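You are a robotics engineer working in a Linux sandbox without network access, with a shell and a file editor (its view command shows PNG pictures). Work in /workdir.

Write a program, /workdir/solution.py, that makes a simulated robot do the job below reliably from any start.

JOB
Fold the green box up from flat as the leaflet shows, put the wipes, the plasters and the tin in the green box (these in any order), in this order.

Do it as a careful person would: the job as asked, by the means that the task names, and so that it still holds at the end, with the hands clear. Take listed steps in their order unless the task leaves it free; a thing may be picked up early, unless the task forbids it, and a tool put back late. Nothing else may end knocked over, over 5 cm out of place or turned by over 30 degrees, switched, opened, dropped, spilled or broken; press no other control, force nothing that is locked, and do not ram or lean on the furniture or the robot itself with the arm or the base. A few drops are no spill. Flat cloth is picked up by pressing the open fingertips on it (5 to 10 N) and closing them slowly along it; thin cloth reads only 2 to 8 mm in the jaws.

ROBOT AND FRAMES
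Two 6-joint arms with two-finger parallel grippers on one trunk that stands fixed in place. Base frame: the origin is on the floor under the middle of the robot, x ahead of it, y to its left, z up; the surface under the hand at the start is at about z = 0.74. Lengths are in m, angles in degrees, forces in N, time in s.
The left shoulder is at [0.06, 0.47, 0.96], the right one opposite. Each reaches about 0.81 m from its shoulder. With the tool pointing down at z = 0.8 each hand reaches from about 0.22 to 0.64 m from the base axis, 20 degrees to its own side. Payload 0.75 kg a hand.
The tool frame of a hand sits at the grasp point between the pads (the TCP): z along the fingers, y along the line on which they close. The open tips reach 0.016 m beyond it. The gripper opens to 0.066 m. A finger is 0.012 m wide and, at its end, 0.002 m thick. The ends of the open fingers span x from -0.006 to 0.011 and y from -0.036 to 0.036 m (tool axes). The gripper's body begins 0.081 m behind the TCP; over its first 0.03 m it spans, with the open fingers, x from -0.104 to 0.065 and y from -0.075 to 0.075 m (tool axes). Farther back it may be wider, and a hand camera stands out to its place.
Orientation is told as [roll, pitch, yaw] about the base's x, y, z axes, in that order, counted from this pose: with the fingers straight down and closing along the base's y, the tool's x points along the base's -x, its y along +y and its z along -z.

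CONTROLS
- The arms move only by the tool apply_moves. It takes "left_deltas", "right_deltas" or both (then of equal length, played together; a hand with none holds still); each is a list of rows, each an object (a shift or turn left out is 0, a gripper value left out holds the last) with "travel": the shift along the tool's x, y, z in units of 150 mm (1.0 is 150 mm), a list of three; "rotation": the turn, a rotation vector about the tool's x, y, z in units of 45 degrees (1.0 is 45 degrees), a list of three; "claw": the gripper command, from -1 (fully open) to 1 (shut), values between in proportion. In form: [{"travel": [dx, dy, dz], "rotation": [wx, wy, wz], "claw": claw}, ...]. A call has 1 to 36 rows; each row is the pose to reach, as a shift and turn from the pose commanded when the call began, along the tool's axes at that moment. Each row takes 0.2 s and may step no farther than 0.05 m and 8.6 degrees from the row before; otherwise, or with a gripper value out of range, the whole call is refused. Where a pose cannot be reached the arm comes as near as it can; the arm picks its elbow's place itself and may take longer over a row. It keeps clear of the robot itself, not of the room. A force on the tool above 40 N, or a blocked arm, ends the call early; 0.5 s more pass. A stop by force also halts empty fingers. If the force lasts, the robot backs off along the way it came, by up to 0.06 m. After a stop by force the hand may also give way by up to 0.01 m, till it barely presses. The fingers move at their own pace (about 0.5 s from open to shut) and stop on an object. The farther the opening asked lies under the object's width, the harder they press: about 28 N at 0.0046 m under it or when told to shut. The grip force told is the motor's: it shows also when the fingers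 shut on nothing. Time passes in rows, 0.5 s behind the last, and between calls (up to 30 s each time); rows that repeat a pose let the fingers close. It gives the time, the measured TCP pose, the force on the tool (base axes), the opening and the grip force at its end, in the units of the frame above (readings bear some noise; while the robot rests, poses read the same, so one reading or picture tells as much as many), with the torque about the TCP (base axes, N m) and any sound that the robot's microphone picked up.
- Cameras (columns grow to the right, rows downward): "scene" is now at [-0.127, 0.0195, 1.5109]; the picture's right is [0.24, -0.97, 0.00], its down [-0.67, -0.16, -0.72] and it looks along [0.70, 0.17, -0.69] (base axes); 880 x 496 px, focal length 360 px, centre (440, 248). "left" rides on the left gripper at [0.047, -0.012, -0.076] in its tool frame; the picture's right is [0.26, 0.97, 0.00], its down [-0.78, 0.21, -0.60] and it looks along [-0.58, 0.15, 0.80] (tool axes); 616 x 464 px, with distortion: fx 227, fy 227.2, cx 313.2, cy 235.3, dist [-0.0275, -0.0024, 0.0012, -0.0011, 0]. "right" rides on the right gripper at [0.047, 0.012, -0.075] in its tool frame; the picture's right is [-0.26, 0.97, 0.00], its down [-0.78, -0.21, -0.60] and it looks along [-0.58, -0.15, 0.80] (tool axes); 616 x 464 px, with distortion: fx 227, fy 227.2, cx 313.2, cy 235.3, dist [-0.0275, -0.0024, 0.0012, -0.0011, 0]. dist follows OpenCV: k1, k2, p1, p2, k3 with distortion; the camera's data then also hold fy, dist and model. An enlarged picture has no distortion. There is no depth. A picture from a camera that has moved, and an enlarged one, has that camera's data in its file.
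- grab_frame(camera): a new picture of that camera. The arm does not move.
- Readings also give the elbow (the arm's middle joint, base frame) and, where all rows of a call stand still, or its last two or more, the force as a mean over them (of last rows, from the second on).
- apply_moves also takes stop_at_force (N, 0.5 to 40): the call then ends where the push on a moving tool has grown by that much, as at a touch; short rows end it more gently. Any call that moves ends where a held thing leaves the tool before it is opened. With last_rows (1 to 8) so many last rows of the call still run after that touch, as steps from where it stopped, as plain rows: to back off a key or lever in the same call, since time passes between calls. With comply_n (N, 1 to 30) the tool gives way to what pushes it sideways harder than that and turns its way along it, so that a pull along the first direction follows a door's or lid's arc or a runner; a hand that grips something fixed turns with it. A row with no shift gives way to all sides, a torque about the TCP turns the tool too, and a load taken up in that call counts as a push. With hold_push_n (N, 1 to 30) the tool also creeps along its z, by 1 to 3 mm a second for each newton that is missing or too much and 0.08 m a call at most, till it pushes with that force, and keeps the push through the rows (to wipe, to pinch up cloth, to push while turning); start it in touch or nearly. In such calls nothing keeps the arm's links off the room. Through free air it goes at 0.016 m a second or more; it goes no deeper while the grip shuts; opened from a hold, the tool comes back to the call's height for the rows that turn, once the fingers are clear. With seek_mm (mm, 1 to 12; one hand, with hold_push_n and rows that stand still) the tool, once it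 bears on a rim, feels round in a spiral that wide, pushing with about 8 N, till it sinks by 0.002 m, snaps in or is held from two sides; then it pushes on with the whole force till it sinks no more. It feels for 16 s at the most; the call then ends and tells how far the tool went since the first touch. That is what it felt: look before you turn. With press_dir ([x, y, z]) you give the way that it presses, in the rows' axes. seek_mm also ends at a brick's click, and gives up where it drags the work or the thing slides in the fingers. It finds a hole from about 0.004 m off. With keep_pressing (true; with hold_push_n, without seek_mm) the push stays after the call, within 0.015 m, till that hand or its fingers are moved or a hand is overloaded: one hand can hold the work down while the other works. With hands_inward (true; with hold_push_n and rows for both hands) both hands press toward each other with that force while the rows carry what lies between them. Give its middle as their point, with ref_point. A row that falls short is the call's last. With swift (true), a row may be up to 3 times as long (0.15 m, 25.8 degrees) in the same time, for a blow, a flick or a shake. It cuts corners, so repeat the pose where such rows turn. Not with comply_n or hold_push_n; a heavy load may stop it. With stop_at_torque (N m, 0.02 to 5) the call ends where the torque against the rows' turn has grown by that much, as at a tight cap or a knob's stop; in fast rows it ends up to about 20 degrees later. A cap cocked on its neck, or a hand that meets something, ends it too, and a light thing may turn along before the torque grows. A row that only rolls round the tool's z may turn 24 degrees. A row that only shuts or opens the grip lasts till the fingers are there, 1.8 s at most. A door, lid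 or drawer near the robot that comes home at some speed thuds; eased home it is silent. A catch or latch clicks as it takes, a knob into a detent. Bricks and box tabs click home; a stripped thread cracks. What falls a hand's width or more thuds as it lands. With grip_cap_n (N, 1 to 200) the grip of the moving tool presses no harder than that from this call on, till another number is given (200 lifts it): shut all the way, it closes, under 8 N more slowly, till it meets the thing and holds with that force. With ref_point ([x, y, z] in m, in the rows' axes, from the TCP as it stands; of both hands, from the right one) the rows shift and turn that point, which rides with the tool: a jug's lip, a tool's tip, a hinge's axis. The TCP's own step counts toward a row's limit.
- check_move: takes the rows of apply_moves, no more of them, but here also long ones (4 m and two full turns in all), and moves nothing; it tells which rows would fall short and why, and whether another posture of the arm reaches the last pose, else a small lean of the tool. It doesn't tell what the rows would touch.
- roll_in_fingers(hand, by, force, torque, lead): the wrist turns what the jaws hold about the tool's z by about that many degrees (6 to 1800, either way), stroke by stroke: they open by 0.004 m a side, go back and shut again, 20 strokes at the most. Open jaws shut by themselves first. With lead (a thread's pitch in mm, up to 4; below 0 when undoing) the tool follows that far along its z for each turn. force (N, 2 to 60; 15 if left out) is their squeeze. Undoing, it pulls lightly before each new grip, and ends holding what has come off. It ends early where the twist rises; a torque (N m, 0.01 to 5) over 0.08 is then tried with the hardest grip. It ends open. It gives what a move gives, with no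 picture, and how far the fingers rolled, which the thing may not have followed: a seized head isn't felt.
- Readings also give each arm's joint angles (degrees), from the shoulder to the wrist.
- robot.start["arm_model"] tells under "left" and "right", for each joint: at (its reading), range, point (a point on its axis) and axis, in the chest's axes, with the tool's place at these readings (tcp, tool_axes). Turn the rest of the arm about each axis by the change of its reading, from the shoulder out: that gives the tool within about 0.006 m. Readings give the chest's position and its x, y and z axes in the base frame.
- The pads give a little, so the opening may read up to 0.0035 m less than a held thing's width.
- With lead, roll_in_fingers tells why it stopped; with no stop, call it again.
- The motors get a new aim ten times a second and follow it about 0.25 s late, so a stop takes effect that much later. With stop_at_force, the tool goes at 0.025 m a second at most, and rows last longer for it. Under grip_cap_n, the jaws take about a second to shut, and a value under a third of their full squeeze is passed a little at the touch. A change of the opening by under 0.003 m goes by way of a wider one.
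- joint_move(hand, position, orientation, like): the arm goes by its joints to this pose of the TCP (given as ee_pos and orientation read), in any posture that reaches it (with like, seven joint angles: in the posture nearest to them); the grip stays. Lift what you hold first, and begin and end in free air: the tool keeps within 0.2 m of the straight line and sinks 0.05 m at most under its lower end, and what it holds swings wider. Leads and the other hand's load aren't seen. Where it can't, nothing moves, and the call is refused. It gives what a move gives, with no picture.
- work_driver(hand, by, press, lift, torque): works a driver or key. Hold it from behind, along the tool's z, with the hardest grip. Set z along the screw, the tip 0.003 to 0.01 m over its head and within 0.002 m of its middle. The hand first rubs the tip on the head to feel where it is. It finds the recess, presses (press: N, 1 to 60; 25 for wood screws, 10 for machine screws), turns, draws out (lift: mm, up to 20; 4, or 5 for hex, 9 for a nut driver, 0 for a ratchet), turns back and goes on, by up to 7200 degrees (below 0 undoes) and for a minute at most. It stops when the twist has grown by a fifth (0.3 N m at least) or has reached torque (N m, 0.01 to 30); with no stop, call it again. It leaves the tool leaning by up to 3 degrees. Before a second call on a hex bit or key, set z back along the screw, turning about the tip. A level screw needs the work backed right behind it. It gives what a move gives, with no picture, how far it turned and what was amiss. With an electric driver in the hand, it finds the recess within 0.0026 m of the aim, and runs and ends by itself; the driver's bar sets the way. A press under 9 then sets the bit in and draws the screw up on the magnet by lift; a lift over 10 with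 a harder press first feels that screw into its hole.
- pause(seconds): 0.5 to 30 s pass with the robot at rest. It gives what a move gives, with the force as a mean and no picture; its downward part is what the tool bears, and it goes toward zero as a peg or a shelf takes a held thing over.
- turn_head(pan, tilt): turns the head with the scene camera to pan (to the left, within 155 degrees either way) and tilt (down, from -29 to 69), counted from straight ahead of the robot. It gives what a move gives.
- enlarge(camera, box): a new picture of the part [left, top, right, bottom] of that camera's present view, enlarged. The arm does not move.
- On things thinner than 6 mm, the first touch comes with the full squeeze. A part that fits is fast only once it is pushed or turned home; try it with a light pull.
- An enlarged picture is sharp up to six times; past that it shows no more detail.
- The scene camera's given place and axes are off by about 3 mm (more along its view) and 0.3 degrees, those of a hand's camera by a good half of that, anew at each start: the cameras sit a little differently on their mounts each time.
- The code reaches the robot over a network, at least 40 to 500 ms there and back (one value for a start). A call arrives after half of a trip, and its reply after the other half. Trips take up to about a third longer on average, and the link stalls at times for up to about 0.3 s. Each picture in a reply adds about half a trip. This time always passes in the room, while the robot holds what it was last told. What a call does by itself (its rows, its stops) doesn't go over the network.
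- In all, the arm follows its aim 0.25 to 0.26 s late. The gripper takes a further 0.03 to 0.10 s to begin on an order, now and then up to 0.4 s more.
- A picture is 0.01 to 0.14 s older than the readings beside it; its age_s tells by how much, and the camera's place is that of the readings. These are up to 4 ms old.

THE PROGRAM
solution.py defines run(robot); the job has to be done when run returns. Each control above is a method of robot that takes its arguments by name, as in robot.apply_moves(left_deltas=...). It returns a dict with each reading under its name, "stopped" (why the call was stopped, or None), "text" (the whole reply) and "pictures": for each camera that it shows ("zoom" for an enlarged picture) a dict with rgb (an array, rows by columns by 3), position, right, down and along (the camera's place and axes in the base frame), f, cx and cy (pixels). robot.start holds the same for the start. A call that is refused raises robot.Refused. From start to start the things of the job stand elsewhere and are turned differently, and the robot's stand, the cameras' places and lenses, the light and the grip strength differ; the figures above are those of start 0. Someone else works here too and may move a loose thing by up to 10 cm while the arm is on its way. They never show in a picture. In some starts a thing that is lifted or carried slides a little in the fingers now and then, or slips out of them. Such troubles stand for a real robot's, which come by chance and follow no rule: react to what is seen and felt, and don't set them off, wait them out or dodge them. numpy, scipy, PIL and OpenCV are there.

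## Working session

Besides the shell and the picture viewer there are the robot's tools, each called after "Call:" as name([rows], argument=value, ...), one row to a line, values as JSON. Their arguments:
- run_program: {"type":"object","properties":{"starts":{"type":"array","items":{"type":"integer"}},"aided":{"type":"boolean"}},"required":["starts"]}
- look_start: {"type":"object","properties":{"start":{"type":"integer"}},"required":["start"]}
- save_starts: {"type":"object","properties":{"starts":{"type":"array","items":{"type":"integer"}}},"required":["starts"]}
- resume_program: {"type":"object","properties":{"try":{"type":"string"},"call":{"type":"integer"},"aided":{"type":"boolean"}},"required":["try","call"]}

Start 0 reads:
time: 0.0
left_ee_pos: [0.3448, 0.4094, 1.0774]
left_orientation: [0.3, 0.7, 0.0]
left_wrist_force: [0.4, -0.5, 0.5]
left_wrist_torque: [-0.02, 0.03, -0.02]
left_gripper_width: 0.0662
left_grip_force: 0.1
left_joint angles: [12.1, -12.3, 0.0, 100.2, -0.1, 93.0, 12.0]
left_elbow: [0.0555, 0.4719, 1.2658]
right_ee_pos: [0.2851, 0.0408, 0.9881]
right_orientation: [-0.8, 0.4, 0.3]
right_wrist_force: [-0.1, 0.2, 0.6]
right_wrist_torque: [0.01, 0.02, -0.04]
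right_gripper_width: 0.066
right_grip_force: 0.0
right_joint angles: [66.2, 56.9, 0.0, 10.8, 0.1, 113.2, 65.9]
right_elbow: [0.1744, -0.2088, 1.075]
chest position: [0.0, -0.0001, 0.96]
chest axes: [[1.0, 0.0, 0.0], [0.0, 1.0, 0.0], [0.0, 0.0, 1.0]]
head pan, tilt: [13.7, 43.7]
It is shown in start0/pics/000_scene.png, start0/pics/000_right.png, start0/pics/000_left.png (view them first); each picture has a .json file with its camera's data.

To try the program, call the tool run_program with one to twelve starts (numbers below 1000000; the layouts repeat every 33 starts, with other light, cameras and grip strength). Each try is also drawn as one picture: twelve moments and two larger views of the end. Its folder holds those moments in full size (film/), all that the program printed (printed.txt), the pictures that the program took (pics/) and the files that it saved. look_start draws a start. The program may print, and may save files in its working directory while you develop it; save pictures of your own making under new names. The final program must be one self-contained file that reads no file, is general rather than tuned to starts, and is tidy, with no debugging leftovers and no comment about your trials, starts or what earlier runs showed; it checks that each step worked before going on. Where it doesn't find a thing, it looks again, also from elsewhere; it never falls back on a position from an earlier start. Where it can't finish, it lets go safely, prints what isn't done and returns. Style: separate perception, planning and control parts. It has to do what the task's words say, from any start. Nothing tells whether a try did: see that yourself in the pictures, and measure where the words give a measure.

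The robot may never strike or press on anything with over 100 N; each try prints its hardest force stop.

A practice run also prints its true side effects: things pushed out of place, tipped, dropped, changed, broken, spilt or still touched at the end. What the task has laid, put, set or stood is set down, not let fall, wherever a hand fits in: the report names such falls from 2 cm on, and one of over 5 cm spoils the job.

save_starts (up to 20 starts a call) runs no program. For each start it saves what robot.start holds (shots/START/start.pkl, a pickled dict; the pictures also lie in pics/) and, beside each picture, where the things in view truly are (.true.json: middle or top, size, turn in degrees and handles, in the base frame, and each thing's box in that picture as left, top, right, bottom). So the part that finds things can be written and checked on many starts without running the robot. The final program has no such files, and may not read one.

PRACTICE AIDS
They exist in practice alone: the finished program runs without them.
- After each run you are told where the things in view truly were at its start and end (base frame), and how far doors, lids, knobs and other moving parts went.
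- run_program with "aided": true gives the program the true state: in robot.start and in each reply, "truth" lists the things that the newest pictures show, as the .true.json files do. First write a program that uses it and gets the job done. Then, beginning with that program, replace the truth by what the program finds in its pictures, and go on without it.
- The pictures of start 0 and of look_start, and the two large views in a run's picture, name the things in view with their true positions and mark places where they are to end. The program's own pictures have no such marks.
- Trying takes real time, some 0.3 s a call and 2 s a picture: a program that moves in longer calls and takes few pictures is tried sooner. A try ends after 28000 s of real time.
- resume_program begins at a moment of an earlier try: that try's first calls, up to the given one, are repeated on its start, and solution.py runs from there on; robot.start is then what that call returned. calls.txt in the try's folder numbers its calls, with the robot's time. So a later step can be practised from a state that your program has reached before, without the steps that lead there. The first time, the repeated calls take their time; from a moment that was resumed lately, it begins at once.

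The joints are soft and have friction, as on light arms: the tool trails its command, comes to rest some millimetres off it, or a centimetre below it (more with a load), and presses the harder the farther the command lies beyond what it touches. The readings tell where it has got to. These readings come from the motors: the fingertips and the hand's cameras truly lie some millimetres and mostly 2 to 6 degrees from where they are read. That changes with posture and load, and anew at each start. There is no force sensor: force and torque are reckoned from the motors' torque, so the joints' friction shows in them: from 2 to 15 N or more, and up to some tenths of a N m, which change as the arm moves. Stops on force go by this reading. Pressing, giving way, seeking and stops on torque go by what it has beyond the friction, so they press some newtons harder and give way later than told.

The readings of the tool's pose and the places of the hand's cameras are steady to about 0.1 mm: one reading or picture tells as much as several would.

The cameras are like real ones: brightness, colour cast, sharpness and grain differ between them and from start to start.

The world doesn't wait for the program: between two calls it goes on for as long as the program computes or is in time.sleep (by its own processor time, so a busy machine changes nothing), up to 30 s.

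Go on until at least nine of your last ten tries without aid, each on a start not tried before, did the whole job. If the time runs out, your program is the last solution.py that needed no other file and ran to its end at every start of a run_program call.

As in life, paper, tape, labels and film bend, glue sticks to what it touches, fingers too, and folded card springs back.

```bash
cd /workdir; ls -laR . | head -50; cat start0/pics/*.json; nproc; free -g
```

```text
.:
total 16
drwxr-xr-x  4 agent agent 4096 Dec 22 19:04 .
drwxr-xr-x 22 root  root  4096 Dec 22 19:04 ..
drwxr-xr-x  2 agent agent 4096 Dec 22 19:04 pics
drwxr-xr-x  3 agent agent 4096 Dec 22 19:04 start0

./pics:
total 8
drwxr-xr-x 2 agent agent 4096 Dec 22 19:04 .
drwxr-xr-x 4 agent agent 4096 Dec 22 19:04 ..

./start0:
total 12
drwxr-xr-x 3 agent agent 4096 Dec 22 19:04 .
drwxr-xr-x 4 agent agent 4096 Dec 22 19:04 ..
drwxr-xr-x 2 agent agent 4096 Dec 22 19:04 pics

./start0/pics:
total 1352
drwxr-xr-x 2 agent agent   4096 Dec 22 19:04 .
drwxr-xr-x 3 agent agent   4096 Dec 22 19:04 ..
-rw-r--r-- 1 agent agent    276 Jan  1  1970 000_left.json
-rw-r--r-- 1 agent agent 376447 Jan  1  1970 000_left.png
-rw-r--r-- 1 agent agent    279 Jan  1  1970 000_right.json
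-rw-r--r-- 1 agent agent 367215 Jan  1  1970 000_right.png
-rw-r--r-- 1 agent agent    198 Jan  1  1970 000_scene.json
-rw-r--r-- 1 agent agent 614983 Jan  1  1970 000_scene.png
{"position": [0.2989, 0.397, 1.1536], "right": [-0.2553, 0.9669, 0.0096], "down": [0.7831, 0.201, 0.5885], "along": [0.5671, 0.1577, -0.8084], "f": 227.0, "cx": 313.2, "cy": 235.3, "fy": 227.2, "dist": [-0.0275, -0.0024, 0.0012, -0.0011, 0], "model": "radial", "age_s": 0.027}{"position": [0.2378, 0.0536, 1.0629], "right": [0.2512, 0.9679, -0.0132], "down": [0.7803, -0.1944, 0.5944], "along": [0.5728, -0.1596, -0.804], "f": 227.0, "cx": 313.2, "cy": 235.3, "fy": 227.2, "dist": [-0.0275, -0.0024, 0.0012, -0.0011, 0], "model": "radial", "age_s": 0.045}{"position": [-0.127, 0.0195, 1.5109], "right": [0.2367, -0.9716, 0.0], "down": [-0.6712, -0.1635, -0.7231], "along": [0.7025, 0.1711, -0.6908], "f": 359.8, "cx": 440.0, "cy": 248.0, "age_s": 0.039}2
               total        used        free      shared  buff/cache   available
Mem:               3           0           3           0           0           3
Swap:              0           0           0
```

View /workdir/start0/pics/000_scene.png

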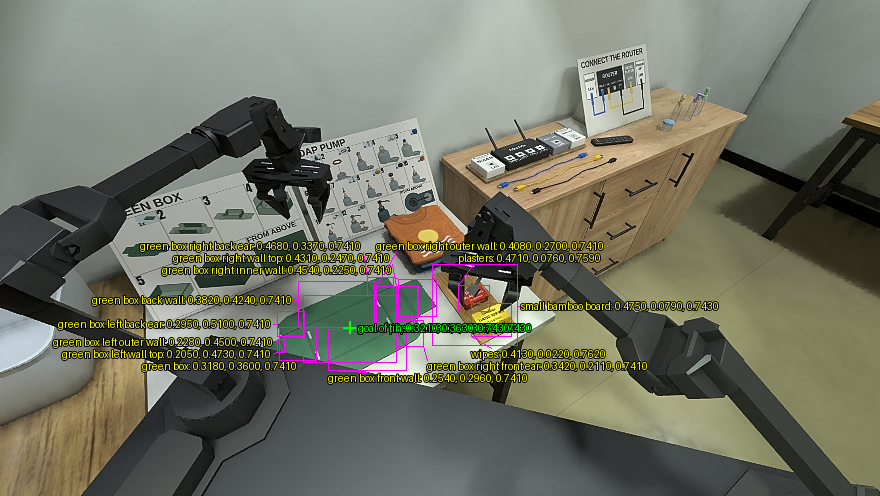

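View /workdir/start0/pics/000_right.png

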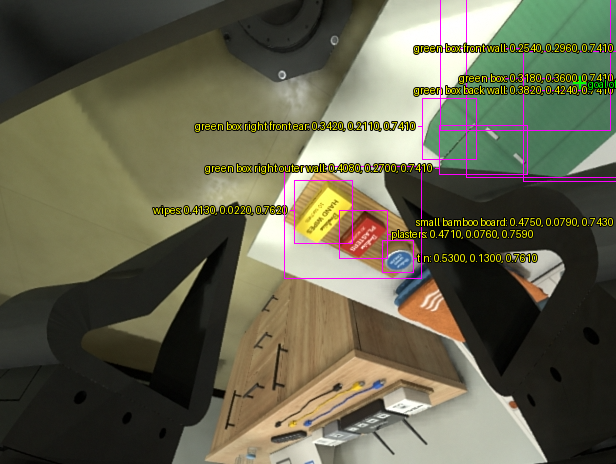

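View /workdir/start0/pics/000_left.png

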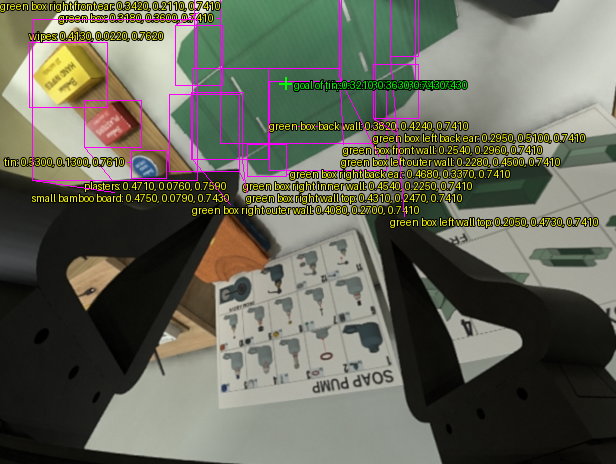

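Call:
save_starts(starts=[0,1,2,3,4,5,6,7,8,9,10,11,12,13,14,15,16,17,18,19])

```text
shots/0: start.pkl, pics/000_scene.true.json, pics/000_right.true.json, pics/000_left.true.json
shots/1: start.pkl, pics/000_scene.true.json, pics/000_right.true.json, pics/000_left.true.json
shots/2: start.pkl, pics/000_scene.true.json, pics/000_right.true.json, pics/000_left.true.json
shots/3: start.pkl, pics/000_scene.true.json, pics/000_right.true.json, pics/000_left.true.json
shots/4: start.pkl, pics/000_scene.true.json, pics/000_right.true.json, pics/000_left.true.json
shots/5: start.pkl, pics/000_scene.true.json, pics/000_right.true.json, pics/000_left.true.json
shots/6: start.pkl, pics/000_scene.true.json, pics/000_right.true.json, pics/000_left.true.json
shots/7: start.pkl, pics/000_scene.true.json, pics/000_right.true.json, pics/000_left.true.json
shots/8: start.pkl, pics/000_scene.true.json, pics/000_right.true.json, pics/000_left.true.json
shots/9: start.pkl, pics/000_scene.true.json, pics/000_right.true.json, pics/000_left.true.json
shots/10: start.pkl, pics/000_scene.true.json, pics/000_right.true.json, pics/000_left.true.json
shots/11: start.pkl, pics/000_scene.true.json, pics/000_right.true.json, pics/000_left.true.json
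shots/12: start.pkl, pics/000_scene.true.json, pics/000_right.true.json, pics/000_left.true.json
shots/13: start.pkl, pics/000_scene.true.json, pics/000_right.true.json, pics/000_left.true.json
shots/14: start.pkl, pics/000_scene.true.json, pics/000_right.true.json, pics/000_left.true.json
shots/15: start.pkl, pics/000_scene.true.json, pics/000_right.true.json, pics/000_left.true.json
shots/16: start.pkl, pics/000_scene.true.json, pics/000_right.true.json, pics/000_left.true.json
shots/17: start.pkl, pics/000_scene.true.json, pics/000_right.true.json, pics/000_left.true.json
shots/18: start.pkl, pics/000_scene.true.json, pics/000_right.true.json, pics/000_left.true.json
shots/19: start.pkl, pics/000_scene.true.json, pics/000_right.true.json, pics/000_left.true.json
```

Call:
save_starts(starts=[20,21,22,23,24,25,26,27,28,29,30,31,32])

```text
shots/20: start.pkl, pics/000_scene.true.json, pics/000_right.true.json, pics/000_left.true.json
shots/21: start.pkl, pics/000_scene.true.json, pics/000_right.true.json, pics/000_left.true.json
shots/22: start.pkl, pics/000_scene.true.json, pics/000_right.true.json, pics/000_left.true.json
shots/23: start.pkl, pics/000_scene.true.json, pics/000_right.true.json, pics/000_left.true.json
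shots/24: start.pkl, pics/000_scene.true.json, pics/000_right.true.json, pics/000_left.true.json
shots/25: start.pkl, pics/000_scene.true.json, pics/000_right.true.json, pics/000_left.true.json
shots/26: start.pkl, pics/000_scene.true.json, pics/000_right.true.json, pics/000_left.true.json
shots/27: start.pkl, pics/000_scene.true.json, pics/000_right.true.json, pics/000_left.true.json
shots/28: start.pkl, pics/000_scene.true.json, pics/000_right.true.json, pics/000_left.true.json
shots/29: start.pkl, pics/000_scene.true.json, pics/000_right.true.json, pics/000_left.true.json
shots/30: start.pkl, pics/000_scene.true.json, pics/000_right.true.json, pics/000_left.true.json
shots/31: start.pkl, pics/000_scene.true.json, pics/000_right.true.json, pics/000_left.true.json
shots/32: start.pkl, pics/000_scene.true.json, pics/000_right.true.json, pics/000_left.true.json
```

```bash
cd /workdir; ls -R shots/0; cat shots/0/pics/000_scene.true.json; python3 -c "
import pickle
s=pickle.load(open('shots/0/start.pkl','rb'))
for k,v in s.items():
    if k=='pictures':
        for c,p in v.items(): print(c,{a:(b if a!='rgb' else b.shape) for a,b in p.items()})
    else: print(k,':',v)
"; python3 -V; pip list 2>/dev/null
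```

```text
shots/0:
pics
start.pkl

shots/0/pics:
000_left.json
000_left.png
000_left.true.json
000_right.json
000_right.png
000_right.true.json
000_scene.json
000_scene.png
000_scene.true.json
{"time_s": 0.0, "things": [{"name": "green box", "centre": [0.318, 0.36, 0.741], "size": [0.196, 0.123, 0.003], "yaw": -45.0, "tilt": 0, "foot_top_z": [0.74, 0.743], "box": [303, 295, 396, 362]}, {"name": "wipes", "centre": [0.413, 0.022, 0.762], "size": [0.086, 0.046, 0.03], "yaw": -51.0, "tilt": 0, "foot_top_z": [0.747, 0.777], "box": [471, 303, 511, 336]}, {"name": "green box inside", "top": [0.321, 0.363, 0.743], "size": [0.152, 0.096], "yaw": -45.0}, {"name": "plasters", "centre": [0.471, 0.076, 0.759], "size": [0.07, 0.042, 0.024], "yaw": -48.0, "tilt": 0, "foot_top_z": [0.747, 0.771], "box": [458, 285, 489, 311]}, {"name": "tin", "centre": [0.53, 0.13, 0.761], "size": [0.05, 0.05, 0.028], "yaw": -47.0, "tilt": 0, "foot_top_z": [0.747, 0.775]}, {"name": "green box right front ear", "centre": [0.342, 0.211, 0.741], "handles": [[0.36, 0.198, 0.741]], "moves": "turns", "axis": [-0.71, -0.71, 0.0], "pivot": [0.321, 0.228, 0.741], "now": 0.0, "shut_open": [90.0, 0.0], "box": [396, 320, 423, 346]}, {"name": "small bamboo board", "centre": [0.475, 0.079, 0.743], "size": [0.11, 0.25, 0.007], "yaw": -47.0, "tilt": 0, "foot_top_z": [0.74, 0.747], "box": [432, 264, 517, 345]}, {"name": "green box back wall", "centre": [0.382, 0.424, 0.741], "moves": "turns", "axis": [0.71, -0.71, 0.0], "pivot": [0.362, 0.404, 0.741], "now": 0.0, "shut_open": [90.0, 0.0], "box": [298, 281, 374, 327]}, {"name": "green box right inner wall", "centre": [0.454, 0.225, 0.741], "handles": [[0.468, 0.21, 0.741]], "moves": "turns", "axis": [-0.71, -0.71, 0.0], "pivot": [0.434, 0.245, 0.741], "now": 0.0, "shut_open":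 [90.0, 0.0], "box": [398, 279, 436, 316]}, {"name": "green box right wall top", "centre": [0.431, 0.247, 0.741], "moves": "turns", "axis": [-0.71, -0.71, 0.0], "pivot": [0.429, 0.25, 0.741], "now": 0.0, "shut_open": [90.0, 0.0], "box": [396, 286, 418, 317]}, {"name": "green box left back ear", "centre": [0.295, 0.51, 0.741], "handles": [[0.276, 0.522, 0.741]], "moves": "turns", "axis": [0.71, 0.71, 0.0], "pivot": [0.315, 0.492, 0.741], "now": 0.0, "shut_open": [90.0, 0.0], "box": [277, 311, 304, 336]}, {"name": "green box front wall", "centre": [0.254, 0.296, 0.741], "moves": "turns", "axis": [-0.71, 0.71, 0.0], "pivot": [0.275, 0.317, 0.741], "now": 0.0, "shut_open": [90.0, 0.0], "box": [328, 329, 406, 370]}, {"name": "green box left outer wall", "centre": [0.228, 0.45, 0.741], "moves": "turns", "axis": [0.71, 0.71, 0.0], "pivot": [0.249, 0.429, 0.741], "now": 0.0, "shut_open": [90.0, 0.0], "box": [279, 327, 316, 360]}, {"name": "green box right outer wall", "centre": [0.408, 0.27, 0.741], "moves": "turns", "axis": [-0.71, -0.71, 0.0], "pivot": [0.388, 0.291, 0.741], "now": 0.0, "shut_open": [90.0, 0.0], "box": [376, 286, 417, 328]}, {"name": "green box right back ear", "centre": [0.468, 0.337, 0.741], "handles": [[0.481, 0.318, 0.741]], "moves": "turns", "axis": [-0.71, -0.71, 0.0], "pivot": [0.45, 0.358, 0.741], "now": 0.0, "shut_open": [90.0, 0.0], "box": [367, 277, 393, 295]}, {"name": "green box left wall top", "centre": [0.205, 0.473, 0.741], "moves": "turns", "axis": [0.71, 0.71, 0.0], "pivot": [0.207, 0.47, 0.741], "now": 0.0, "shut_open": [90.0, 0.0], "box": [277, 339, 284, 352]}]}stopped : None
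text : time: 0.0
left_ee_pos: [0.3448, 0.4094, 1.0774]
left_orientation: [0.3, 0.7, 0.0]
left_wrist_force: [0.4, -0.5, 0.5]
left_wrist_torque: [-0.02, 0.03, -0.02]
left_gripper_width: 0.0662
left_grip_force: 0.1
left_joint angles: [12.1, -12.3, 0.0, 100.2, -0.1, 93.0, 12.0]
left_elbow: [0.0555, 0.4719, 1.2658]
right_ee_pos: [0.2851, 0.0408, 0.9881]
right_orientation: [-0.8, 0.4, 0.3]
right_wrist_force: [-0.1, 0.2, 0.6]
right_wrist_torque: [0.01, 0.02, -0.04]
right_gripper_width: 0.066
right_grip_force: 0.0
right_joint angles: [66.2, 56.9, 0.0, 10.8, 0.1, 113.2, 65.9]
right_elbow: [0.1744, -0.2088, 1.075]
chest position: [0.0, -0.0001, 0.96]
chest axes: [[1.0, 0.0, 0.0], [0.0, 1.0, 0.0], [0.0, 0.0, 1.0]]
head pan, tilt: [13.7, 43.7]
time : 0.0
left_ee_pos : [0.3448, 0.4094, 1.0774]
left_orientation : [0.3, 0.7, 0.0]
left_wrist_force : [0.4, -0.5, 0.5]
left_wrist_torque : [-0.02, 0.03, -0.02]
left_gripper_width : 0.0662
left_grip_force : 0.1
left_joint angles : [12.1, -12.3, 0.0, 100.2, -0.1, 93.0, 12.0]
left_elbow : [0.0555, 0.4719, 1.2658]
right_ee_pos : [0.2851, 0.0408, 0.9881]
right_orientation : [-0.8, 0.4, 0.3]
right_wrist_force : [-0.1, 0.2, 0.6]
right_wrist_torque : [0.01, 0.02, -0.04]
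right_gripper_width : 0.066
right_grip_force : 0.0
right_joint angles : [66.2, 56.9, 0.0, 10.8, 0.1, 113.2, 65.9]
right_elbow : [0.1744, -0.2088, 1.075]
chest position : [0.0, -0.0001, 0.96]
chest axes : [[1.0, 0.0, 0.0], [0.0, 1.0, 0.0], [0.0, 0.0, 1.0]]
head pan, tilt : [13.7, 43.7]
scene {'position': array([-0.127 ,  0.0195,  1.5109]), 'right': array([ 0.2367, -0.9716,  0.    ]), 'down': array([-0.6712, -0.1635, -0.7231]), 'along': array([ 0.7025,  0.1711, -0.6908]), 'f': 359.8, 'cx': 440.0, 'cy': 248.0, 'age_s': 0.039, 'rgb': (496, 880, 3)}
right {'position': array([0.2378, 0.0536, 1.0629]), 'right': array([ 0.2512,  0.9679, -0.0132]), 'down': array([ 0.7803, -0.1944,  0.5944]), 'along': array([ 0.5728, -0.1596, -0.804 ]), 'f': 227.0, 'cx': 313.2, 'cy': 235.3, 'fy': 227.2, 'dist': array([-0.0275, -0.0024,  0.0012, -0.0011,  0.    ]), 'model': 'radial', 'age_s': 0.045, 'rgb': (464, 616, 3)}
left {'position': array([0.2989, 0.397 , 1.1536]), 'right': array([-0.2553,  0.9669,  0.0096]), 'down': array([0.7831, 0.201 , 0.5885]), 'along': array([ 0.5671,  0.1577, -0.8084]), 'f': 227.0, 'cx': 313.2, 'cy': 235.3, 'fy': 227.2, 'dist': array([-0.0275, -0.0024,  0.0012, -0.0011,  0.    ]), 'model': 'radial', 'age_s': 0.027, 'rgb': (464, 616, 3)}
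arm_model : {'left': {'at': [12.07, -12.35, 0.0, 100.17, -0.09, 93.0, 11.98], 'range': [[-175.0, 175.0], [-104.0, 70.0], [0.0, 0.0], [2.0, 178.0], [-175.0, 175.0], [-105.0, 126.0], [-175.0, 175.0]], 'point': [[0.06, 0.47, -0.048], [0.06, 0.47, 0.0], [0.06, 0.47, 0.0], [0.0541, 0.4713, 0.3058], [0.2496, 0.4295, 0.3134], [0.3473, 0.4086, 0.3172], [0.3459, 0.409, 0.2125]], 'axis': [[0.0, 0.0, -1.0], [0.2091, 0.9779, 0.0], [0.0, 0.0, 0.0], [0.2091, 0.9779, 0.0], [-0.9772, 0.209, -0.0381], [0.2091, 0.9779, 0.0015], [0.0137, -0.0045, 0.9999]], 'slides': [False, False, False, False, False, False, False], 'tcp': [0.3446, 0.4095, 0.1175], 'tool_axes': [[-0.9999, 0.0007, 0.0129], [0.0008, 1.0, 0.0045], [-0.0129, 0.0045, -0.9999]]}, 'right': {'at': [66.21, 56.91, 0.0, 10.81, 0.06, 113.2, 65.91], 'range': [[-175.0, 175.0], [-104.0, 70.0], [0.0, 0.0], [2.0, 178.0], [-175.0, 175.0], [-105.0, 126.0], [-175.0, 175.0]], 'point': [[0.06, -0.47, -0.0481], [0.06, -0.47, 0.0], [0.06, -0.47, 0.0], [0.1745, -0.2103, 0.1139], [0.2492, -0.0409, 0.1898], [0.2865, 0.0437, 0.2277], [0.2857, 0.0422, 0.123]], 'axis': [[0.0, 0.0, 1.0], [-0.915, 0.4034, 0.0], [0.0, 0.0, 0.0], [-0.915, 0.4034, 0.0], [0.3733, 0.8467, 0.3792], [-0.9152, 0.4031, 0.0009], [-0.0073, -0.0142, -0.9999]], 'slides': [False, False, False, False, False, False, False], 'tcp': [0.2851, 0.0409, 0.028], 'tool_axes': [[-1.0, -0.0047, 0.0066], [-0.0048, 0.9999, -0.0142], [-0.0065, -0.0142, -0.9999]]}}
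Python 3.13.15
```

```bash
cd /workdir; python3 -c "
import numpy, scipy, cv2, PIL; print(numpy.__version__, scipy.__version__, cv2.__version__, PIL.__version__)
try:
    import mujoco; print('mujoco')
except Exception as e: print(e)
try:
    import matplotlib; print('mpl')
except Exception as e: print(e)
"; which gcc g++; cat > summ.py <<'E'
import json,pickle,glob
for i in range(33):
    T={}
    for c in ['scene','left','right']:
        for t in json.load(open(f'shots/{i}/pics/000_{c}.true.json'))['things']: T[t['name']]=t
    s=pickle.load(open(f'shots/{i}/start.pkl','rb'))
    print(i, 'L',s['left_ee_pos'],'R',s['right_ee_pos'],s['head pan, tilt'])
    for n,t in T.items():
        if 'wall' in n or 'ear' in n: continue
        print('    ',n,t.get('centre',t.get('top')),t.get('size'),t.get('yaw'))
E
python3 summ.py
```

```text
2.3.5 1.16.1 4.12.0 12.3.0
mujoco
No module named 'matplotlib'
0 L [0.3448, 0.4094, 1.0774] R [0.2851, 0.0408, 0.9881] [13.7, 43.7]
     green box [0.318, 0.36, 0.741] [0.196, 0.123, 0.003] -45.0
     wipes [0.413, 0.022, 0.762] [0.086, 0.046, 0.03] -51.0
     green box inside [0.321, 0.363, 0.743] [0.152, 0.096] -45.0
     plasters [0.471, 0.076, 0.759] [0.07, 0.042, 0.024] -48.0
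     tin [0.53, 0.13, 0.761] [0.05, 0.05, 0.028] -47.0
     small bamboo board [0.475, 0.079, 0.743] [0.11, 0.25, 0.007] -47.0
1 L [0.4244, 0.34, 1.0477] R [0.3508, -0.0355, 0.989] [4.5, 48.5]
     green box [0.261, 0.209, 0.741] [0.196, 0.123, 0.003] -53.0
     wipes [0.376, -0.088, 0.762] [0.086, 0.046, 0.03] -48.0
     green box inside [0.264, 0.212, 0.743] [0.152, 0.096] -53.0
     plasters [0.432, -0.031, 0.759] [0.07, 0.042, 0.024] -45.0
     tin [0.489, 0.026, 0.761] [0.05, 0.05, 0.028] -45.0
     small bamboo board [0.436, -0.027, 0.743] [0.11, 0.25, 0.007] -45.0
     orange t-shirt [0.614, 0.145, 0.792] None None
     soap pump leaflet [0.736, 0.365, 0.873] [0.42, 0.193, 0.265] -45.0
2 L [0.4027, 0.2742, 1.0514] R [0.2736, -0.0919, 1.0568] [5.6, 55.3]
     green box [0.281, 0.187, 0.741] [0.196, 0.123, 0.003] -63.0
     wipes [0.522, -0.015, 0.762] [0.086, 0.046, 0.03] 139.0
     green box inside [0.284, 0.188, 0.743] [0.152, 0.096] -63.0
     plasters [0.474, -0.079, 0.759] [0.07, 0.042, 0.024] 143.0
     tin [0.426, -0.143, 0.761] [0.05, 0.05, 0.028] 143.0
     orange t-shirt [0.614, 0.145, 0.792] None None
     small bamboo board [0.471, -0.083, 0.743] [0.11, 0.25, 0.007] 143.0
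3 L [0.3368, 0.2479, 1.1093] R [0.3483, -0.0539, 0.9892] [10.9, 52.3]
     green box [0.263, 0.208, 0.741] [0.196, 0.123, 0.003] -67.0
     wipes [0.457, -0.091, 0.762] [0.086, 0.046, 0.03] -46.0
     green box inside [0.266, 0.21, 0.743] [0.152, 0.096] -67.0
     plasters [0.511, -0.032, 0.759] [0.07, 0.042, 0.024] -43.0
     tin [0.565, 0.027, 0.761] [0.05, 0.05, 0.028] -42.0
     small bamboo board [0.514, -0.028, 0.743] [0.11, 0.25, 0.007] -42.0
4 L [0.3043, 0.18, 1.0717] R [0.3469, -0.0594, 0.9889] [14.9, 63.8]
     green box [0.316, 0.185, 0.741] [0.196, 0.123, 0.003] -75.0
     wipes [0.42, -0.117, 0.762] [0.086, 0.046, 0.03] -45.0
     green box inside [0.32, 0.186, 0.743] [0.152, 0.096] -75.0
     plasters [0.474, -0.057, 0.759] [0.07, 0.042, 0.024] -42.0
     tin [0.527, 0.003, 0.761] [0.05, 0.05, 0.028] -42.0
     small bamboo board [0.477, -0.053, 0.743] [0.11, 0.25, 0.007] -42.0
5 L [0.4006, 0.2831, 1.0114] R [0.3461, -0.0635, 0.9893] [-8.8, 61.2]
     green box [0.307, 0.175, 0.741] [0.196, 0.123, 0.003] -82.0
     wipes [0.439, -0.076, 0.762] [0.086, 0.046, 0.03] -51.0
     green box inside [0.311, 0.176, 0.743] [0.152, 0.096] -82.0
     plasters [0.498, -0.022, 0.759] [0.07, 0.042, 0.024] -48.0
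     tin [0.557, 0.032, 0.761] [0.05, 0.05, 0.028] -48.0
     small bamboo board [0.502, -0.019, 0.743] [0.11, 0.25, 0.007] -48.0
6 L [0.3405, 0.0914, 0.9896] R [0.2966, -0.1922, 1.094] [-3.0, 50.2]
     green box [0.51, 0.05, 0.741] [0.196, 0.123, 0.003] -92.0
     wipes [0.353, -0.259, 0.762] [0.086, 0.046, 0.03] -96.0
     green box inside [0.514, 0.049, 0.743] [0.152, 0.096] -92.0
     plasters [0.433, -0.262, 0.759] [0.07, 0.042, 0.024] -93.0
     tin [0.513, -0.266, 0.761] [0.05, 0.05, 0.028] -92.0
7 L [0.3511, 0.0204, 0.9888] R [0.3389, -0.3189, 1.1186] [4.0, 51.5]
     green box [0.375, 0.041, 0.741] [0.196, 0.123, 0.003] -65.0
     wipes [0.259, -0.303, 0.762] [0.086, 0.046, 0.03] -85.0
     green box inside [0.378, 0.043, 0.743] [0.152, 0.096] -65.0
     plasters [0.339, -0.292, 0.759] [0.07, 0.042, 0.024] -82.0
     tin [0.418, -0.28, 0.761] [0.05, 0.05, 0.028] -82.0
8 L [0.3628, 0.2857, 1.0736] R [0.3469, -0.0649, 1.0295] [21.0, 48.5]
     green box [0.286, 0.255, 0.741] [0.196, 0.123, 0.003] -63.0
     wipes [0.436, -0.078, 0.762] [0.086, 0.046, 0.03] -53.0
     green box inside [0.29, 0.257, 0.743] [0.152, 0.096] -63.0
     plasters [0.497, -0.026, 0.759] [0.07, 0.042, 0.024] -50.0
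     tin [0.558, 0.025, 0.761] [0.05, 0.05, 0.028] -50.0
     small bamboo board [0.5, -0.023, 0.743] [0.11, 0.25, 0.007] -50.0
9 L [0.3046, 0.1802, 1.0655] R [0.3352, -0.1097, 1.0474] [-3.1, 47.3]
     green box [0.352, 0.179, 0.741] [0.196, 0.123, 0.003] -60.0
     wipes [0.447, -0.154, 0.762] [0.086, 0.046, 0.03] -46.0
     green box inside [0.356, 0.181, 0.743] [0.152, 0.096] -60.0
     plasters [0.501, -0.095, 0.759] [0.07, 0.042, 0.024] -42.0
     tin [0.555, -0.036, 0.761] [0.05, 0.05, 0.028] -42.0
     small bamboo board [0.504, -0.091, 0.743] [0.11, 0.25, 0.007] -42.0
10 L [0.2869, -0.0173, 0.9885] R [0.305, -0.3665, 1.0734] [-6.5, 65.4]
     green box [0.378, -0.051, 0.741] [0.196, 0.123, 0.003] -125.0
     wipes [0.214, -0.338, 0.762] [0.086, 0.046, 0.03] -89.0
     green box inside [0.381, -0.053, 0.743] [0.152, 0.096] -125.0
     plasters [0.294, -0.331, 0.759] [0.07, 0.042, 0.024] -86.0
     tin [0.374, -0.325, 0.761] [0.05, 0.05, 0.028] -85.0
     small bamboo board [0.299, -0.331, 0.743] [0.11, 0.25, 0.007] -85.0
11 L [0.2973, 0.1915, 1.1167] R [0.2855, -0.0372, 1.0502] [24.2, 50.4]
     green box [0.269, 0.182, 0.741] [0.196, 0.123, 0.003] -65.0
     wipes [0.431, -0.063, 0.762] [0.086, 0.046, 0.03] -61.0
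     green box inside [0.273, 0.184, 0.743] [0.152, 0.096] -65.0
     plasters [0.499, -0.021, 0.759] [0.07, 0.042, 0.024] -58.0
     tin [0.566, 0.022, 0.761] [0.05, 0.05, 0.028] -58.0
     small bamboo board [0.503, -0.018, 0.743] [0.11, 0.25, 0.007] -58.0
12 L [0.3902, 0.3281, 1.0351] R [0.2829, -0.0532, 1.0538] [23.9, 56.5]
     green box [0.311, 0.237, 0.741] [0.196, 0.123, 0.003] -68.0
     wipes [0.48, -0.043, 0.762] [0.086, 0.046, 0.03] -46.0
     green box inside [0.315, 0.239, 0.743] [0.152, 0.096] -68.0
     plasters [0.534, 0.016, 0.759] [0.07, 0.042, 0.024] -43.0
     tin [0.588, 0.075, 0.761] [0.05, 0.05, 0.028] -42.0
13 L [0.3347, 0.1118, 1.0411] R [0.3287, -0.1278, 0.9903] [10.7, 53.0]
     green box [0.319, 0.101, 0.741] [0.196, 0.123, 0.003] -13.0
     wipes [0.473, -0.18, 0.762] [0.086, 0.046, 0.03] -43.0
     green box inside [0.32, 0.105, 0.743] [0.152, 0.096] -13.0
     plasters [0.523, -0.118, 0.759] [0.07, 0.042, 0.024] -39.0
     tin [0.574, -0.056, 0.761] [0.05, 0.05, 0.028] -39.0
     small bamboo board [0.527, -0.114, 0.743] [0.11, 0.25, 0.007] -39.0
14 L [0.36, 0.2118, 1.0513] R [0.2686, -0.1056, 1.076] [-16.5, 59.0]
     green box [0.303, 0.196, 0.741] [0.196, 0.123, 0.003] -57.0
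     wipes [0.599, -0.086, 0.762] [0.086, 0.046, 0.03] 126.0
     green box inside [0.306, 0.199, 0.743] [0.152, 0.096] -57.0
     plasters [0.537, -0.137, 0.759] [0.07, 0.042, 0.024] 129.0
     tin [0.475, -0.188, 0.761] [0.05, 0.05, 0.028] 130.0
15 L [0.3477, 0.0561, 0.989] R [0.4318, -0.309, 1.0215] [-5.3, 49.3]
     green box [0.458, 0.102, 0.741] [0.196, 0.123, 0.003] -83.0
     wipes [0.41, -0.241, 0.762] [0.086, 0.046, 0.03] -96.0
     green box inside [0.461, 0.103, 0.743] [0.152, 0.096] -83.0
     plasters [0.49, -0.244, 0.759] [0.07, 0.042, 0.024] -92.0
     tin [0.57, -0.248, 0.761] [0.05, 0.05, 0.028] -92.0
     small bamboo board [0.495, -0.245, 0.743] [0.11, 0.25, 0.007] -92.0
16 L [0.3195, 0.2694, 1.0748] R [0.346, -0.0641, 0.9891] [16.0, 58.7]
     green box [0.296, 0.216, 0.741] [0.196, 0.123, 0.003] -21.0
     wipes [0.427, -0.072, 0.762] [0.086, 0.046, 0.03] -44.0
     green box inside [0.297, 0.22, 0.743] [0.152, 0.096] -21.0
     plasters [0.48, -0.011, 0.759] [0.07, 0.042, 0.024] -41.0
     tin [0.532, 0.05, 0.761] [0.05, 0.05, 0.028] -41.0
     small bamboo board [0.483, -0.007, 0.743] [0.11, 0.25, 0.007] -41.0
17 L [0.3347, 0.3873, 1.0934] R [0.2886, -0.0155, 1.062] [12.1, 48.0]
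     green box [0.274, 0.273, 0.741] [0.196, 0.123, 0.003] -59.0
     wipes [0.437, -0.004, 0.762] [0.086, 0.046, 0.03] -48.0
     green box inside [0.278, 0.275, 0.743] [0.152, 0.096] -59.0
     plasters [0.493, 0.052, 0.759] [0.07, 0.042, 0.024] -45.0
     tin [0.55, 0.109, 0.761] [0.05, 0.05, 0.028] -45.0
     small bamboo board [0.497, 0.056, 0.743] [0.11, 0.25, 0.007] -45.0
18 L [0.3017, 0.1842, 1.1081] R [0.2795, -0.0705, 1.0468] [2.5, 59.7]
     green box [0.299, 0.182, 0.741] [0.196, 0.123, 0.003] -81.0
     wipes [0.43, -0.078, 0.762] [0.086, 0.046, 0.03] -51.0
     green box inside [0.303, 0.183, 0.743] [0.152, 0.096] -81.0
     plasters [0.489, -0.024, 0.759] [0.07, 0.042, 0.024] -48.0
     tin [0.548, 0.03, 0.761] [0.05, 0.05, 0.028] -47.0
     small bamboo board [0.493, -0.021, 0.743] [0.11, 0.25, 0.007] -47.0
19 L [0.2611, 0.126, 1.0939] R [0.3258, -0.1353, 0.9903] [-12.9, 60.4]
     green box [0.329, 0.167, 0.741] [0.196, 0.123, 0.003] -80.0
     wipes [0.453, -0.155, 0.762] [0.086, 0.046, 0.03] -56.0
     green box inside [0.333, 0.167, 0.743] [0.152, 0.096] -80.0
     plasters [0.516, -0.107, 0.759] [0.07, 0.042, 0.024] -53.0
     tin [0.58, -0.059, 0.761] [0.05, 0.05, 0.028] -53.0
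     small bamboo board [0.52, -0.104, 0.743] [0.11, 0.25, 0.007] -53.0
20 L [0.2951, 0.1956, 1.1014] R [0.2843, -0.0499, 1.0646] [1.4, 60.7]
     green box [0.281, 0.18, 0.741] [0.196, 0.123, 0.003] -8.0
     wipes [0.438, -0.088, 0.762] [0.086, 0.046, 0.03] -49.0
     green box inside [0.282, 0.183, 0.743] [0.152, 0.096] -8.0
     plasters [0.495, -0.031, 0.759] [0.07, 0.042, 0.024] -45.0
     tin [0.551, 0.025, 0.761] [0.05, 0.05, 0.028] -45.0
     small bamboo board [0.498, -0.028, 0.743] [0.11, 0.25, 0.007] -45.0
21 L [0.2981, 0.1913, 1.1094] R [0.3478, -0.054, 0.9891] [7.9, 54.0]
     green box [0.34, 0.219, 0.741] [0.196, 0.123, 0.003] -77.0
     wipes [0.464, -0.096, 0.762] [0.086, 0.046, 0.03] -52.0
     green box inside [0.343, 0.22, 0.743] [0.152, 0.096] -77.0
     plasters [0.524, -0.043, 0.759] [0.07, 0.042, 0.024] -49.0
     tin [0.584, 0.009, 0.761] [0.05, 0.05, 0.028] -49.0
     small bamboo board [0.528, -0.04, 0.743] [0.11, 0.25, 0.007] -49.0
22 L [0.3664, 0.2505, 1.0506] R [0.3516, -0.023, 0.989] [23.9, 54.3]
     green box [0.297, 0.245, 0.741] [0.196, 0.123, 0.003] -31.0
     wipes [0.471, -0.099, 0.762] [0.086, 0.046, 0.03] -47.0
     green box inside [0.299, 0.249, 0.743] [0.152, 0.096] -31.0
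     plasters [0.526, -0.042, 0.759] [0.07, 0.042, 0.024] -44.0
     tin [0.582, 0.016, 0.761] [0.05, 0.05, 0.028] -44.0
     small bamboo board [0.53, -0.038, 0.743] [0.11, 0.25, 0.007] -44.0
23 L [0.3228, 0.1439, 1.0548] R [0.3284, -0.1281, 1.0553] [-1.1, 51.9]
     green box [0.321, 0.165, 0.741] [0.196, 0.123, 0.003] -71.0
     wipes [0.454, -0.176, 0.762] [0.086, 0.046, 0.03] -47.0
     green box inside [0.325, 0.167, 0.743] [0.152, 0.096] -71.0
     plasters [0.51, -0.118, 0.759] [0.07, 0.042, 0.024] -44.0
     tin [0.565, -0.06, 0.761] [0.05, 0.05, 0.028] -44.0
     small bamboo board [0.513, -0.114, 0.743] [0.11, 0.25, 0.007] -44.0
24 L [0.3532, 0.2228, 1.0171] R [0.3232, -0.1414, 0.9906] [-5.7, 51.2]
     green box [0.303, 0.175, 0.741] [0.196, 0.123, 0.003] -72.0
     wipes [0.453, -0.158, 0.762] [0.086, 0.046, 0.03] -54.0
     green box inside [0.307, 0.177, 0.743] [0.152, 0.096] -72.0
     plasters [0.515, -0.107, 0.759] [0.07, 0.042, 0.024] -51.0
     tin [0.577, -0.057, 0.761] [0.05, 0.05, 0.028] -51.0
     small bamboo board [0.519, -0.104, 0.743] [0.11, 0.25, 0.007] -51.0
25 L [0.3779, 0.3429, 1.1152] R [0.3512, -0.0261, 0.9883] [10.2, 60.4]
     green box [0.339, 0.281, 0.741] [0.196, 0.123, 0.003] -53.0
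     wipes [0.507, -0.059, 0.762] [0.086, 0.046, 0.03] -50.0
     green box inside [0.343, 0.283, 0.743] [0.152, 0.096] -53.0
     plasters [0.565, -0.004, 0.759] [0.07, 0.042, 0.024] -46.0
     tin [0.622, 0.051, 0.761] [0.05, 0.05, 0.028] -46.0
     small bamboo board [0.568, 0.0, 0.743] [0.11, 0.25, 0.007] -46.0
26 L [0.3286, 0.1284, 0.9904] R [0.3021, -0.1836, 1.0866] [-7.2, 57.4]
     green box [0.272, 0.066, 0.741] [0.196, 0.123, 0.003] -33.0
     wipes [0.451, -0.155, 0.762] [0.086, 0.046, 0.03] -53.0
     green box inside [0.275, 0.07, 0.743] [0.152, 0.096] -33.0
     plasters [0.512, -0.103, 0.759] [0.07, 0.042, 0.024] -50.0
     tin [0.573, -0.051, 0.761] [0.05, 0.05, 0.028] -50.0
     small bamboo board [0.516, -0.1, 0.743] [0.11, 0.25, 0.007] -50.0
27 L [0.3421, 0.2388, 1.0391] R [0.2863, -0.0332, 1.0652] [-8.9, 48.6]
     green box [0.313, 0.228, 0.741] [0.196, 0.123, 0.003] -29.0
     wipes [0.42, -0.064, 0.762] [0.086, 0.046, 0.03] -52.0
     green box inside [0.314, 0.232, 0.743] [0.152, 0.096] -29.0
     plasters [0.48, -0.011, 0.759] [0.07, 0.042, 0.024] -49.0
     tin [0.54, 0.042, 0.761] [0.05, 0.05, 0.028] -48.0
28 L [0.3245, 0.1387, 1.0333] R [0.3117, -0.1666, 1.0654] [-16.6, 48.6]
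     green box [0.309, 0.104, 0.741] [0.196, 0.123, 0.003] -64.0
     wipes [0.456, -0.154, 0.762] [0.086, 0.046, 0.03] -47.0
     green box inside [0.312, 0.106, 0.743] [0.152, 0.096] -64.0
     plasters [0.511, -0.095, 0.759] [0.07, 0.042, 0.024] -44.0
     tin [0.565, -0.037, 0.761] [0.05, 0.05, 0.028] -43.0
29 L [0.3041, 0.1807, 1.1117] R [0.2791, -0.0735, 1.0599] [1.9, 48.1]
     green box [0.346, 0.206, 0.741] [0.196, 0.123, 0.003] -21.0
     wipes [0.563, 0.017, 0.762] [0.086, 0.046, 0.03] 129.0
     green box inside [0.347, 0.21, 0.743] [0.152, 0.096] -21.0
     plasters [0.504, -0.037, 0.759] [0.07, 0.042, 0.024] 133.0
     tin [0.445, -0.092, 0.761] [0.05, 0.05, 0.028] 133.0
     small bamboo board [0.5, -0.041, 0.743] [0.11, 0.25, 0.007] 133.0
30 L [0.315, 0.1608, 1.0733] R [0.3333, -0.1139, 1.0483] [20.2, 59.0]
     green box [0.297, 0.153, 0.741] [0.196, 0.123, 0.003] -39.0
     wipes [0.464, -0.169, 0.762] [0.086, 0.046, 0.03] -46.0
     green box inside [0.3, 0.156, 0.743] [0.152, 0.096] -39.0
     plasters [0.518, -0.109, 0.759] [0.07, 0.042, 0.024] -42.0
     tin [0.572, -0.05, 0.761] [0.05, 0.05, 0.028] -42.0
     small bamboo board [0.521, -0.106, 0.743] [0.11, 0.25, 0.007] -42.0
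31 L [0.333, 0.4049, 1.0858] R [0.3953, -0.4698, 1.0355] [3.4, 60.1]
     green box [0.274, 0.317, 0.741] [0.196, 0.123, 0.003] -59.0
     wipes [0.407, 0.023, 0.762] [0.086, 0.046, 0.03] -44.0
     green box inside [0.278, 0.319, 0.743] [0.152, 0.096] -59.0
     plasters [0.459, 0.084, 0.759] [0.07, 0.042, 0.024] -41.0
     tin [0.511, 0.144, 0.761] [0.05, 0.05, 0.028] -41.0
32 L [0.4449, 0.3696, 1.0256] R [0.3448, -0.0703, 0.9895] [25.8, 65.8]
     green box [0.267, 0.181, 0.741] [0.196, 0.123, 0.003] -26.0
     wipes [0.451, -0.091, 0.762] [0.086, 0.046, 0.03] -46.0
     green box inside [0.269, 0.185, 0.743] [0.152, 0.096] -26.0
     plasters [0.506, -0.032, 0.759] [0.07, 0.042, 0.024] -43.0
     tin [0.56, 0.027, 0.761] [0.05, 0.05, 0.028] -43.0
     small bamboo board [0.509, -0.028, 0.743] [0.11, 0.25, 0.007] -43.0
     box leaflet [0.468, 0.646, 0.873] [0.42, 0.193, 0.265] -44.0
     orange t-shirt [0.685, 0.145, 0.792] None None
     soap pump leaflet [0.807, 0.365, 0.873] [0.42, 0.193, 0.265] -45.0which: no gcc in (/usr/local/sbin:/usr/local/bin:/usr/sbin:/usr/bin:/sbin:/bin)
which: no g++ in (/usr/local/sbin:/usr/local/bin:/usr/sbin:/usr/bin:/sbin:/bin)
```

```bash
cd /workdir; mkdir -p v; cat > tile.py <<'E'
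import sys,cv2,numpy as np
def tile(ims,cols,scale=1.0,labels=None):
    out=[]
    for i,im in enumerate(ims):
        im=cv2.resize(im,None,fx=scale,fy=scale,interpolation=cv2.INTER_AREA) if scale!=1 else im.copy()
        if labels: cv2.putText(im,str(labels[i]),(5,20),0,0.6,(0,255,255),2)
        out.append(im)
    h=max(i.shape[0] for i in out); w=max(i.shape[1] for i in out)
    rows=(len(out)+cols-1)//cols
    T=np.zeros((rows*h,cols*w,3),np.uint8)
    for i,im in enumerate(out):
        r,c=divmod(i,cols); T[r*h:r*h+im.shape[0],c*w:c*w+im.shape[1]]=im
    return T
if __name__=='__main__':
    out,cols,scale=sys.argv[1],int(sys.argv[2]),float(sys.argv[3])
    fs=sys.argv[4:]
    cv2.imwrite(out,tile([cv2.imread(f) for f in fs],cols,scale,[f.split('/')[-1][:-4] if 'shots' not in f else f.split('/')[1] for f in fs]))
E
python3 tile.py v/a.png 3 0.7 $(for i in 1 2 3 4 6 7 10 13 15 20 26 32; do echo shots/$i/pics/000_scene.png; done)
```

```text
(no output)
```

View /workdir/v/a.png

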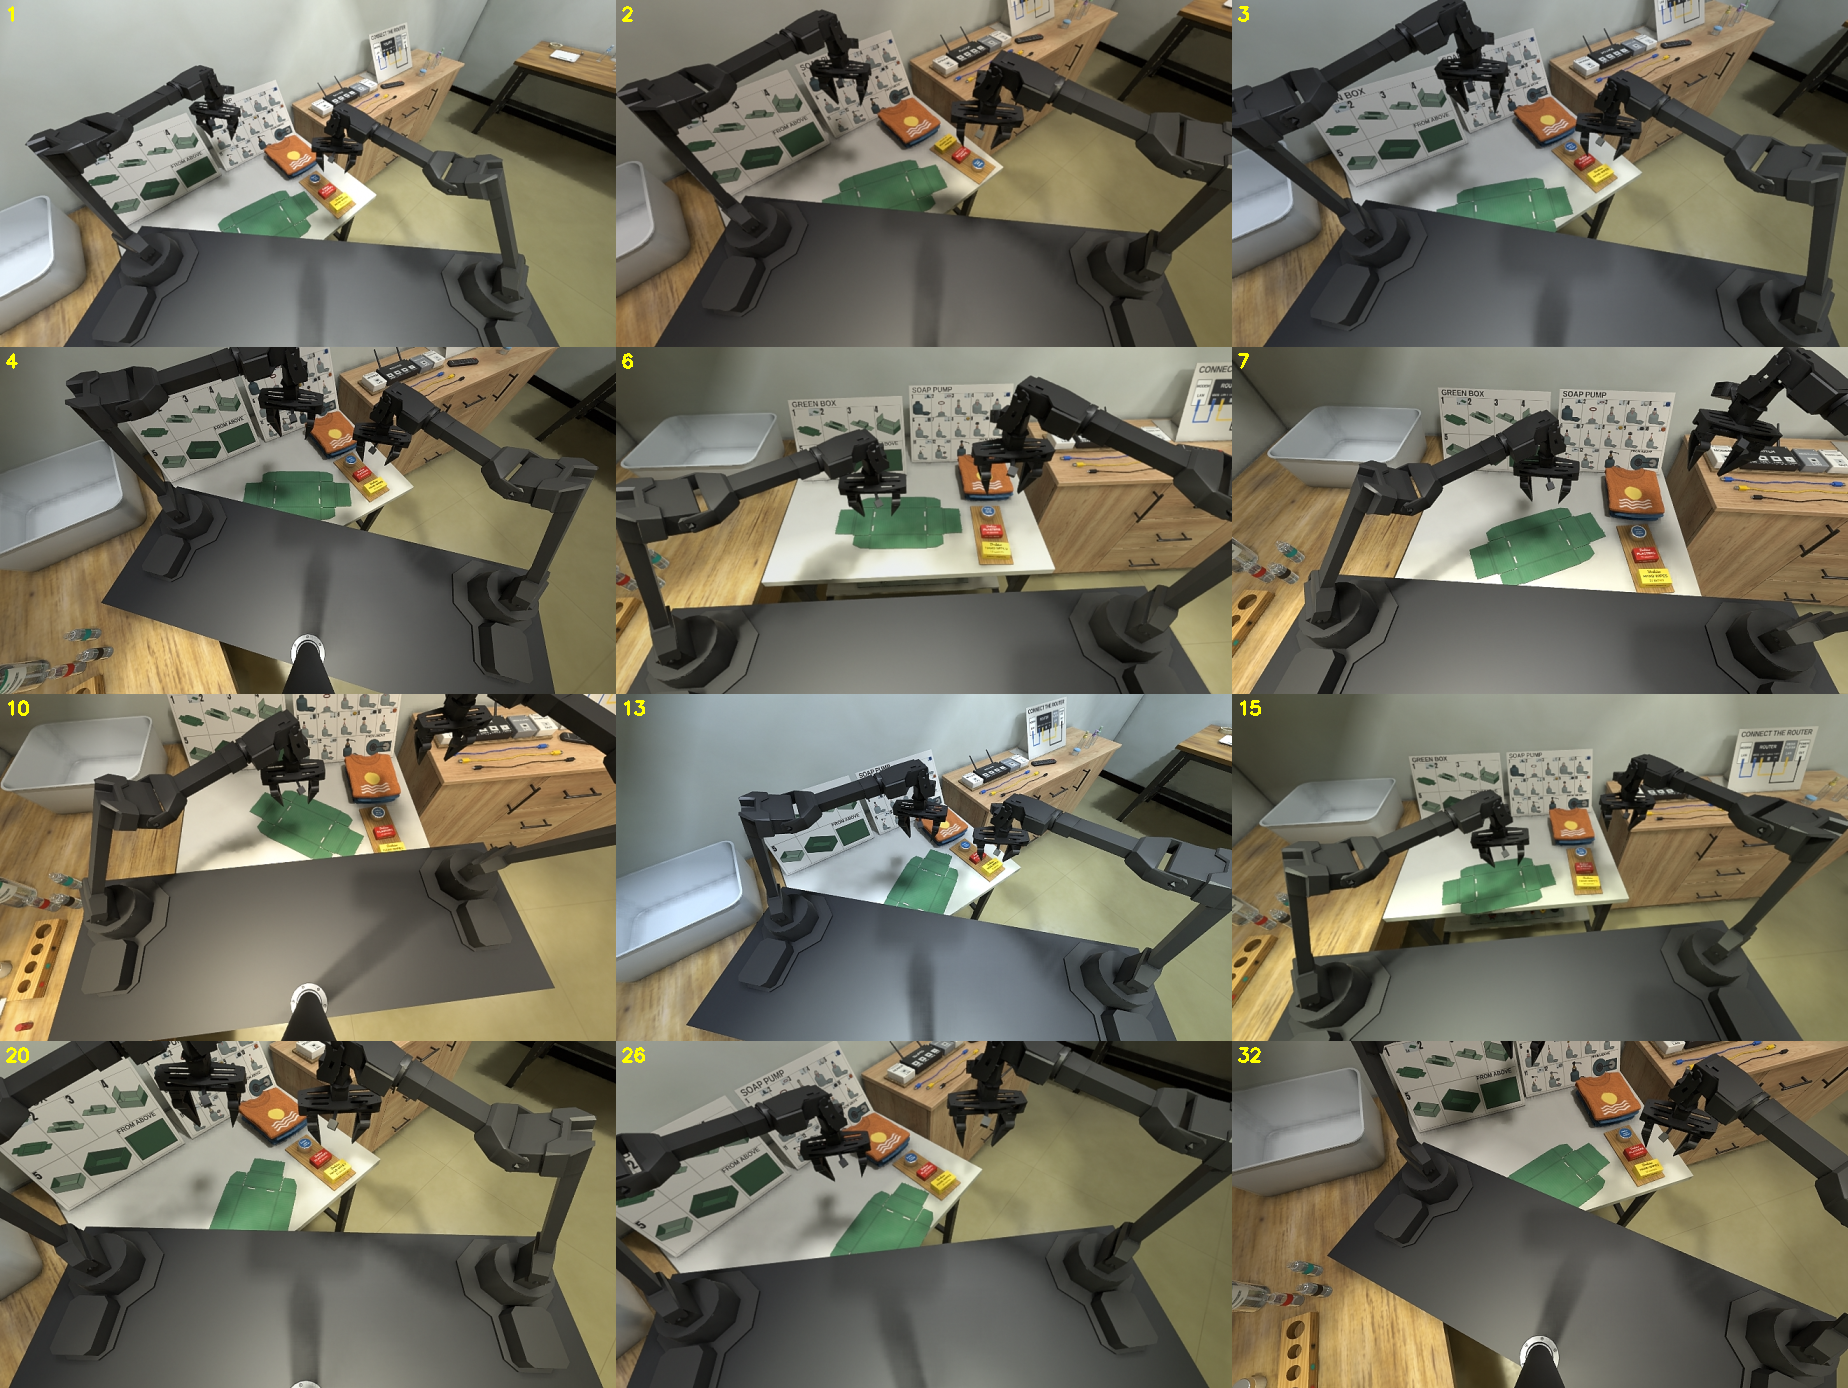

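```bash
cd /workdir; cat > solution.py <<'E'
import numpy as np, time
def run(robot):
    def mv(l,r,n):
        kw={}
        if l is not None: kw['left_deltas']=[{"travel":list(np.array(l)/0.15*(i+1)/n)} for i in range(n)]
        if r is not None: kw['right_deltas']=[{"travel":list(np.array(r)/0.15*(i+1)/n)} for i in range(n)]
        o=robot.apply_moves(**kw); print(o['text']); print(list(o.keys()), list(o.get('pictures',{}).keys())); return o
    mv([0.1,0.35,-0.25],[0,-0.25,0],12)
    o=robot.turn_head(pan=5,tilt=42); print(o['text'])
    o=robot.grab_frame(camera='scene')
    print(o['text'])
    for box in ([270,100,470,240],[280,110,370,180],[350,110,460,180],[280,160,370,230],[350,160,460,230],[330,250,580,380]):
        o=robot.enlarge(camera='scene',box=box); print(o['text'])
        print({k:(v if k!='rgb' else v.shape) for k,v in o['pictures']['zoom'].items()})
E
```

```text
(no output)
```

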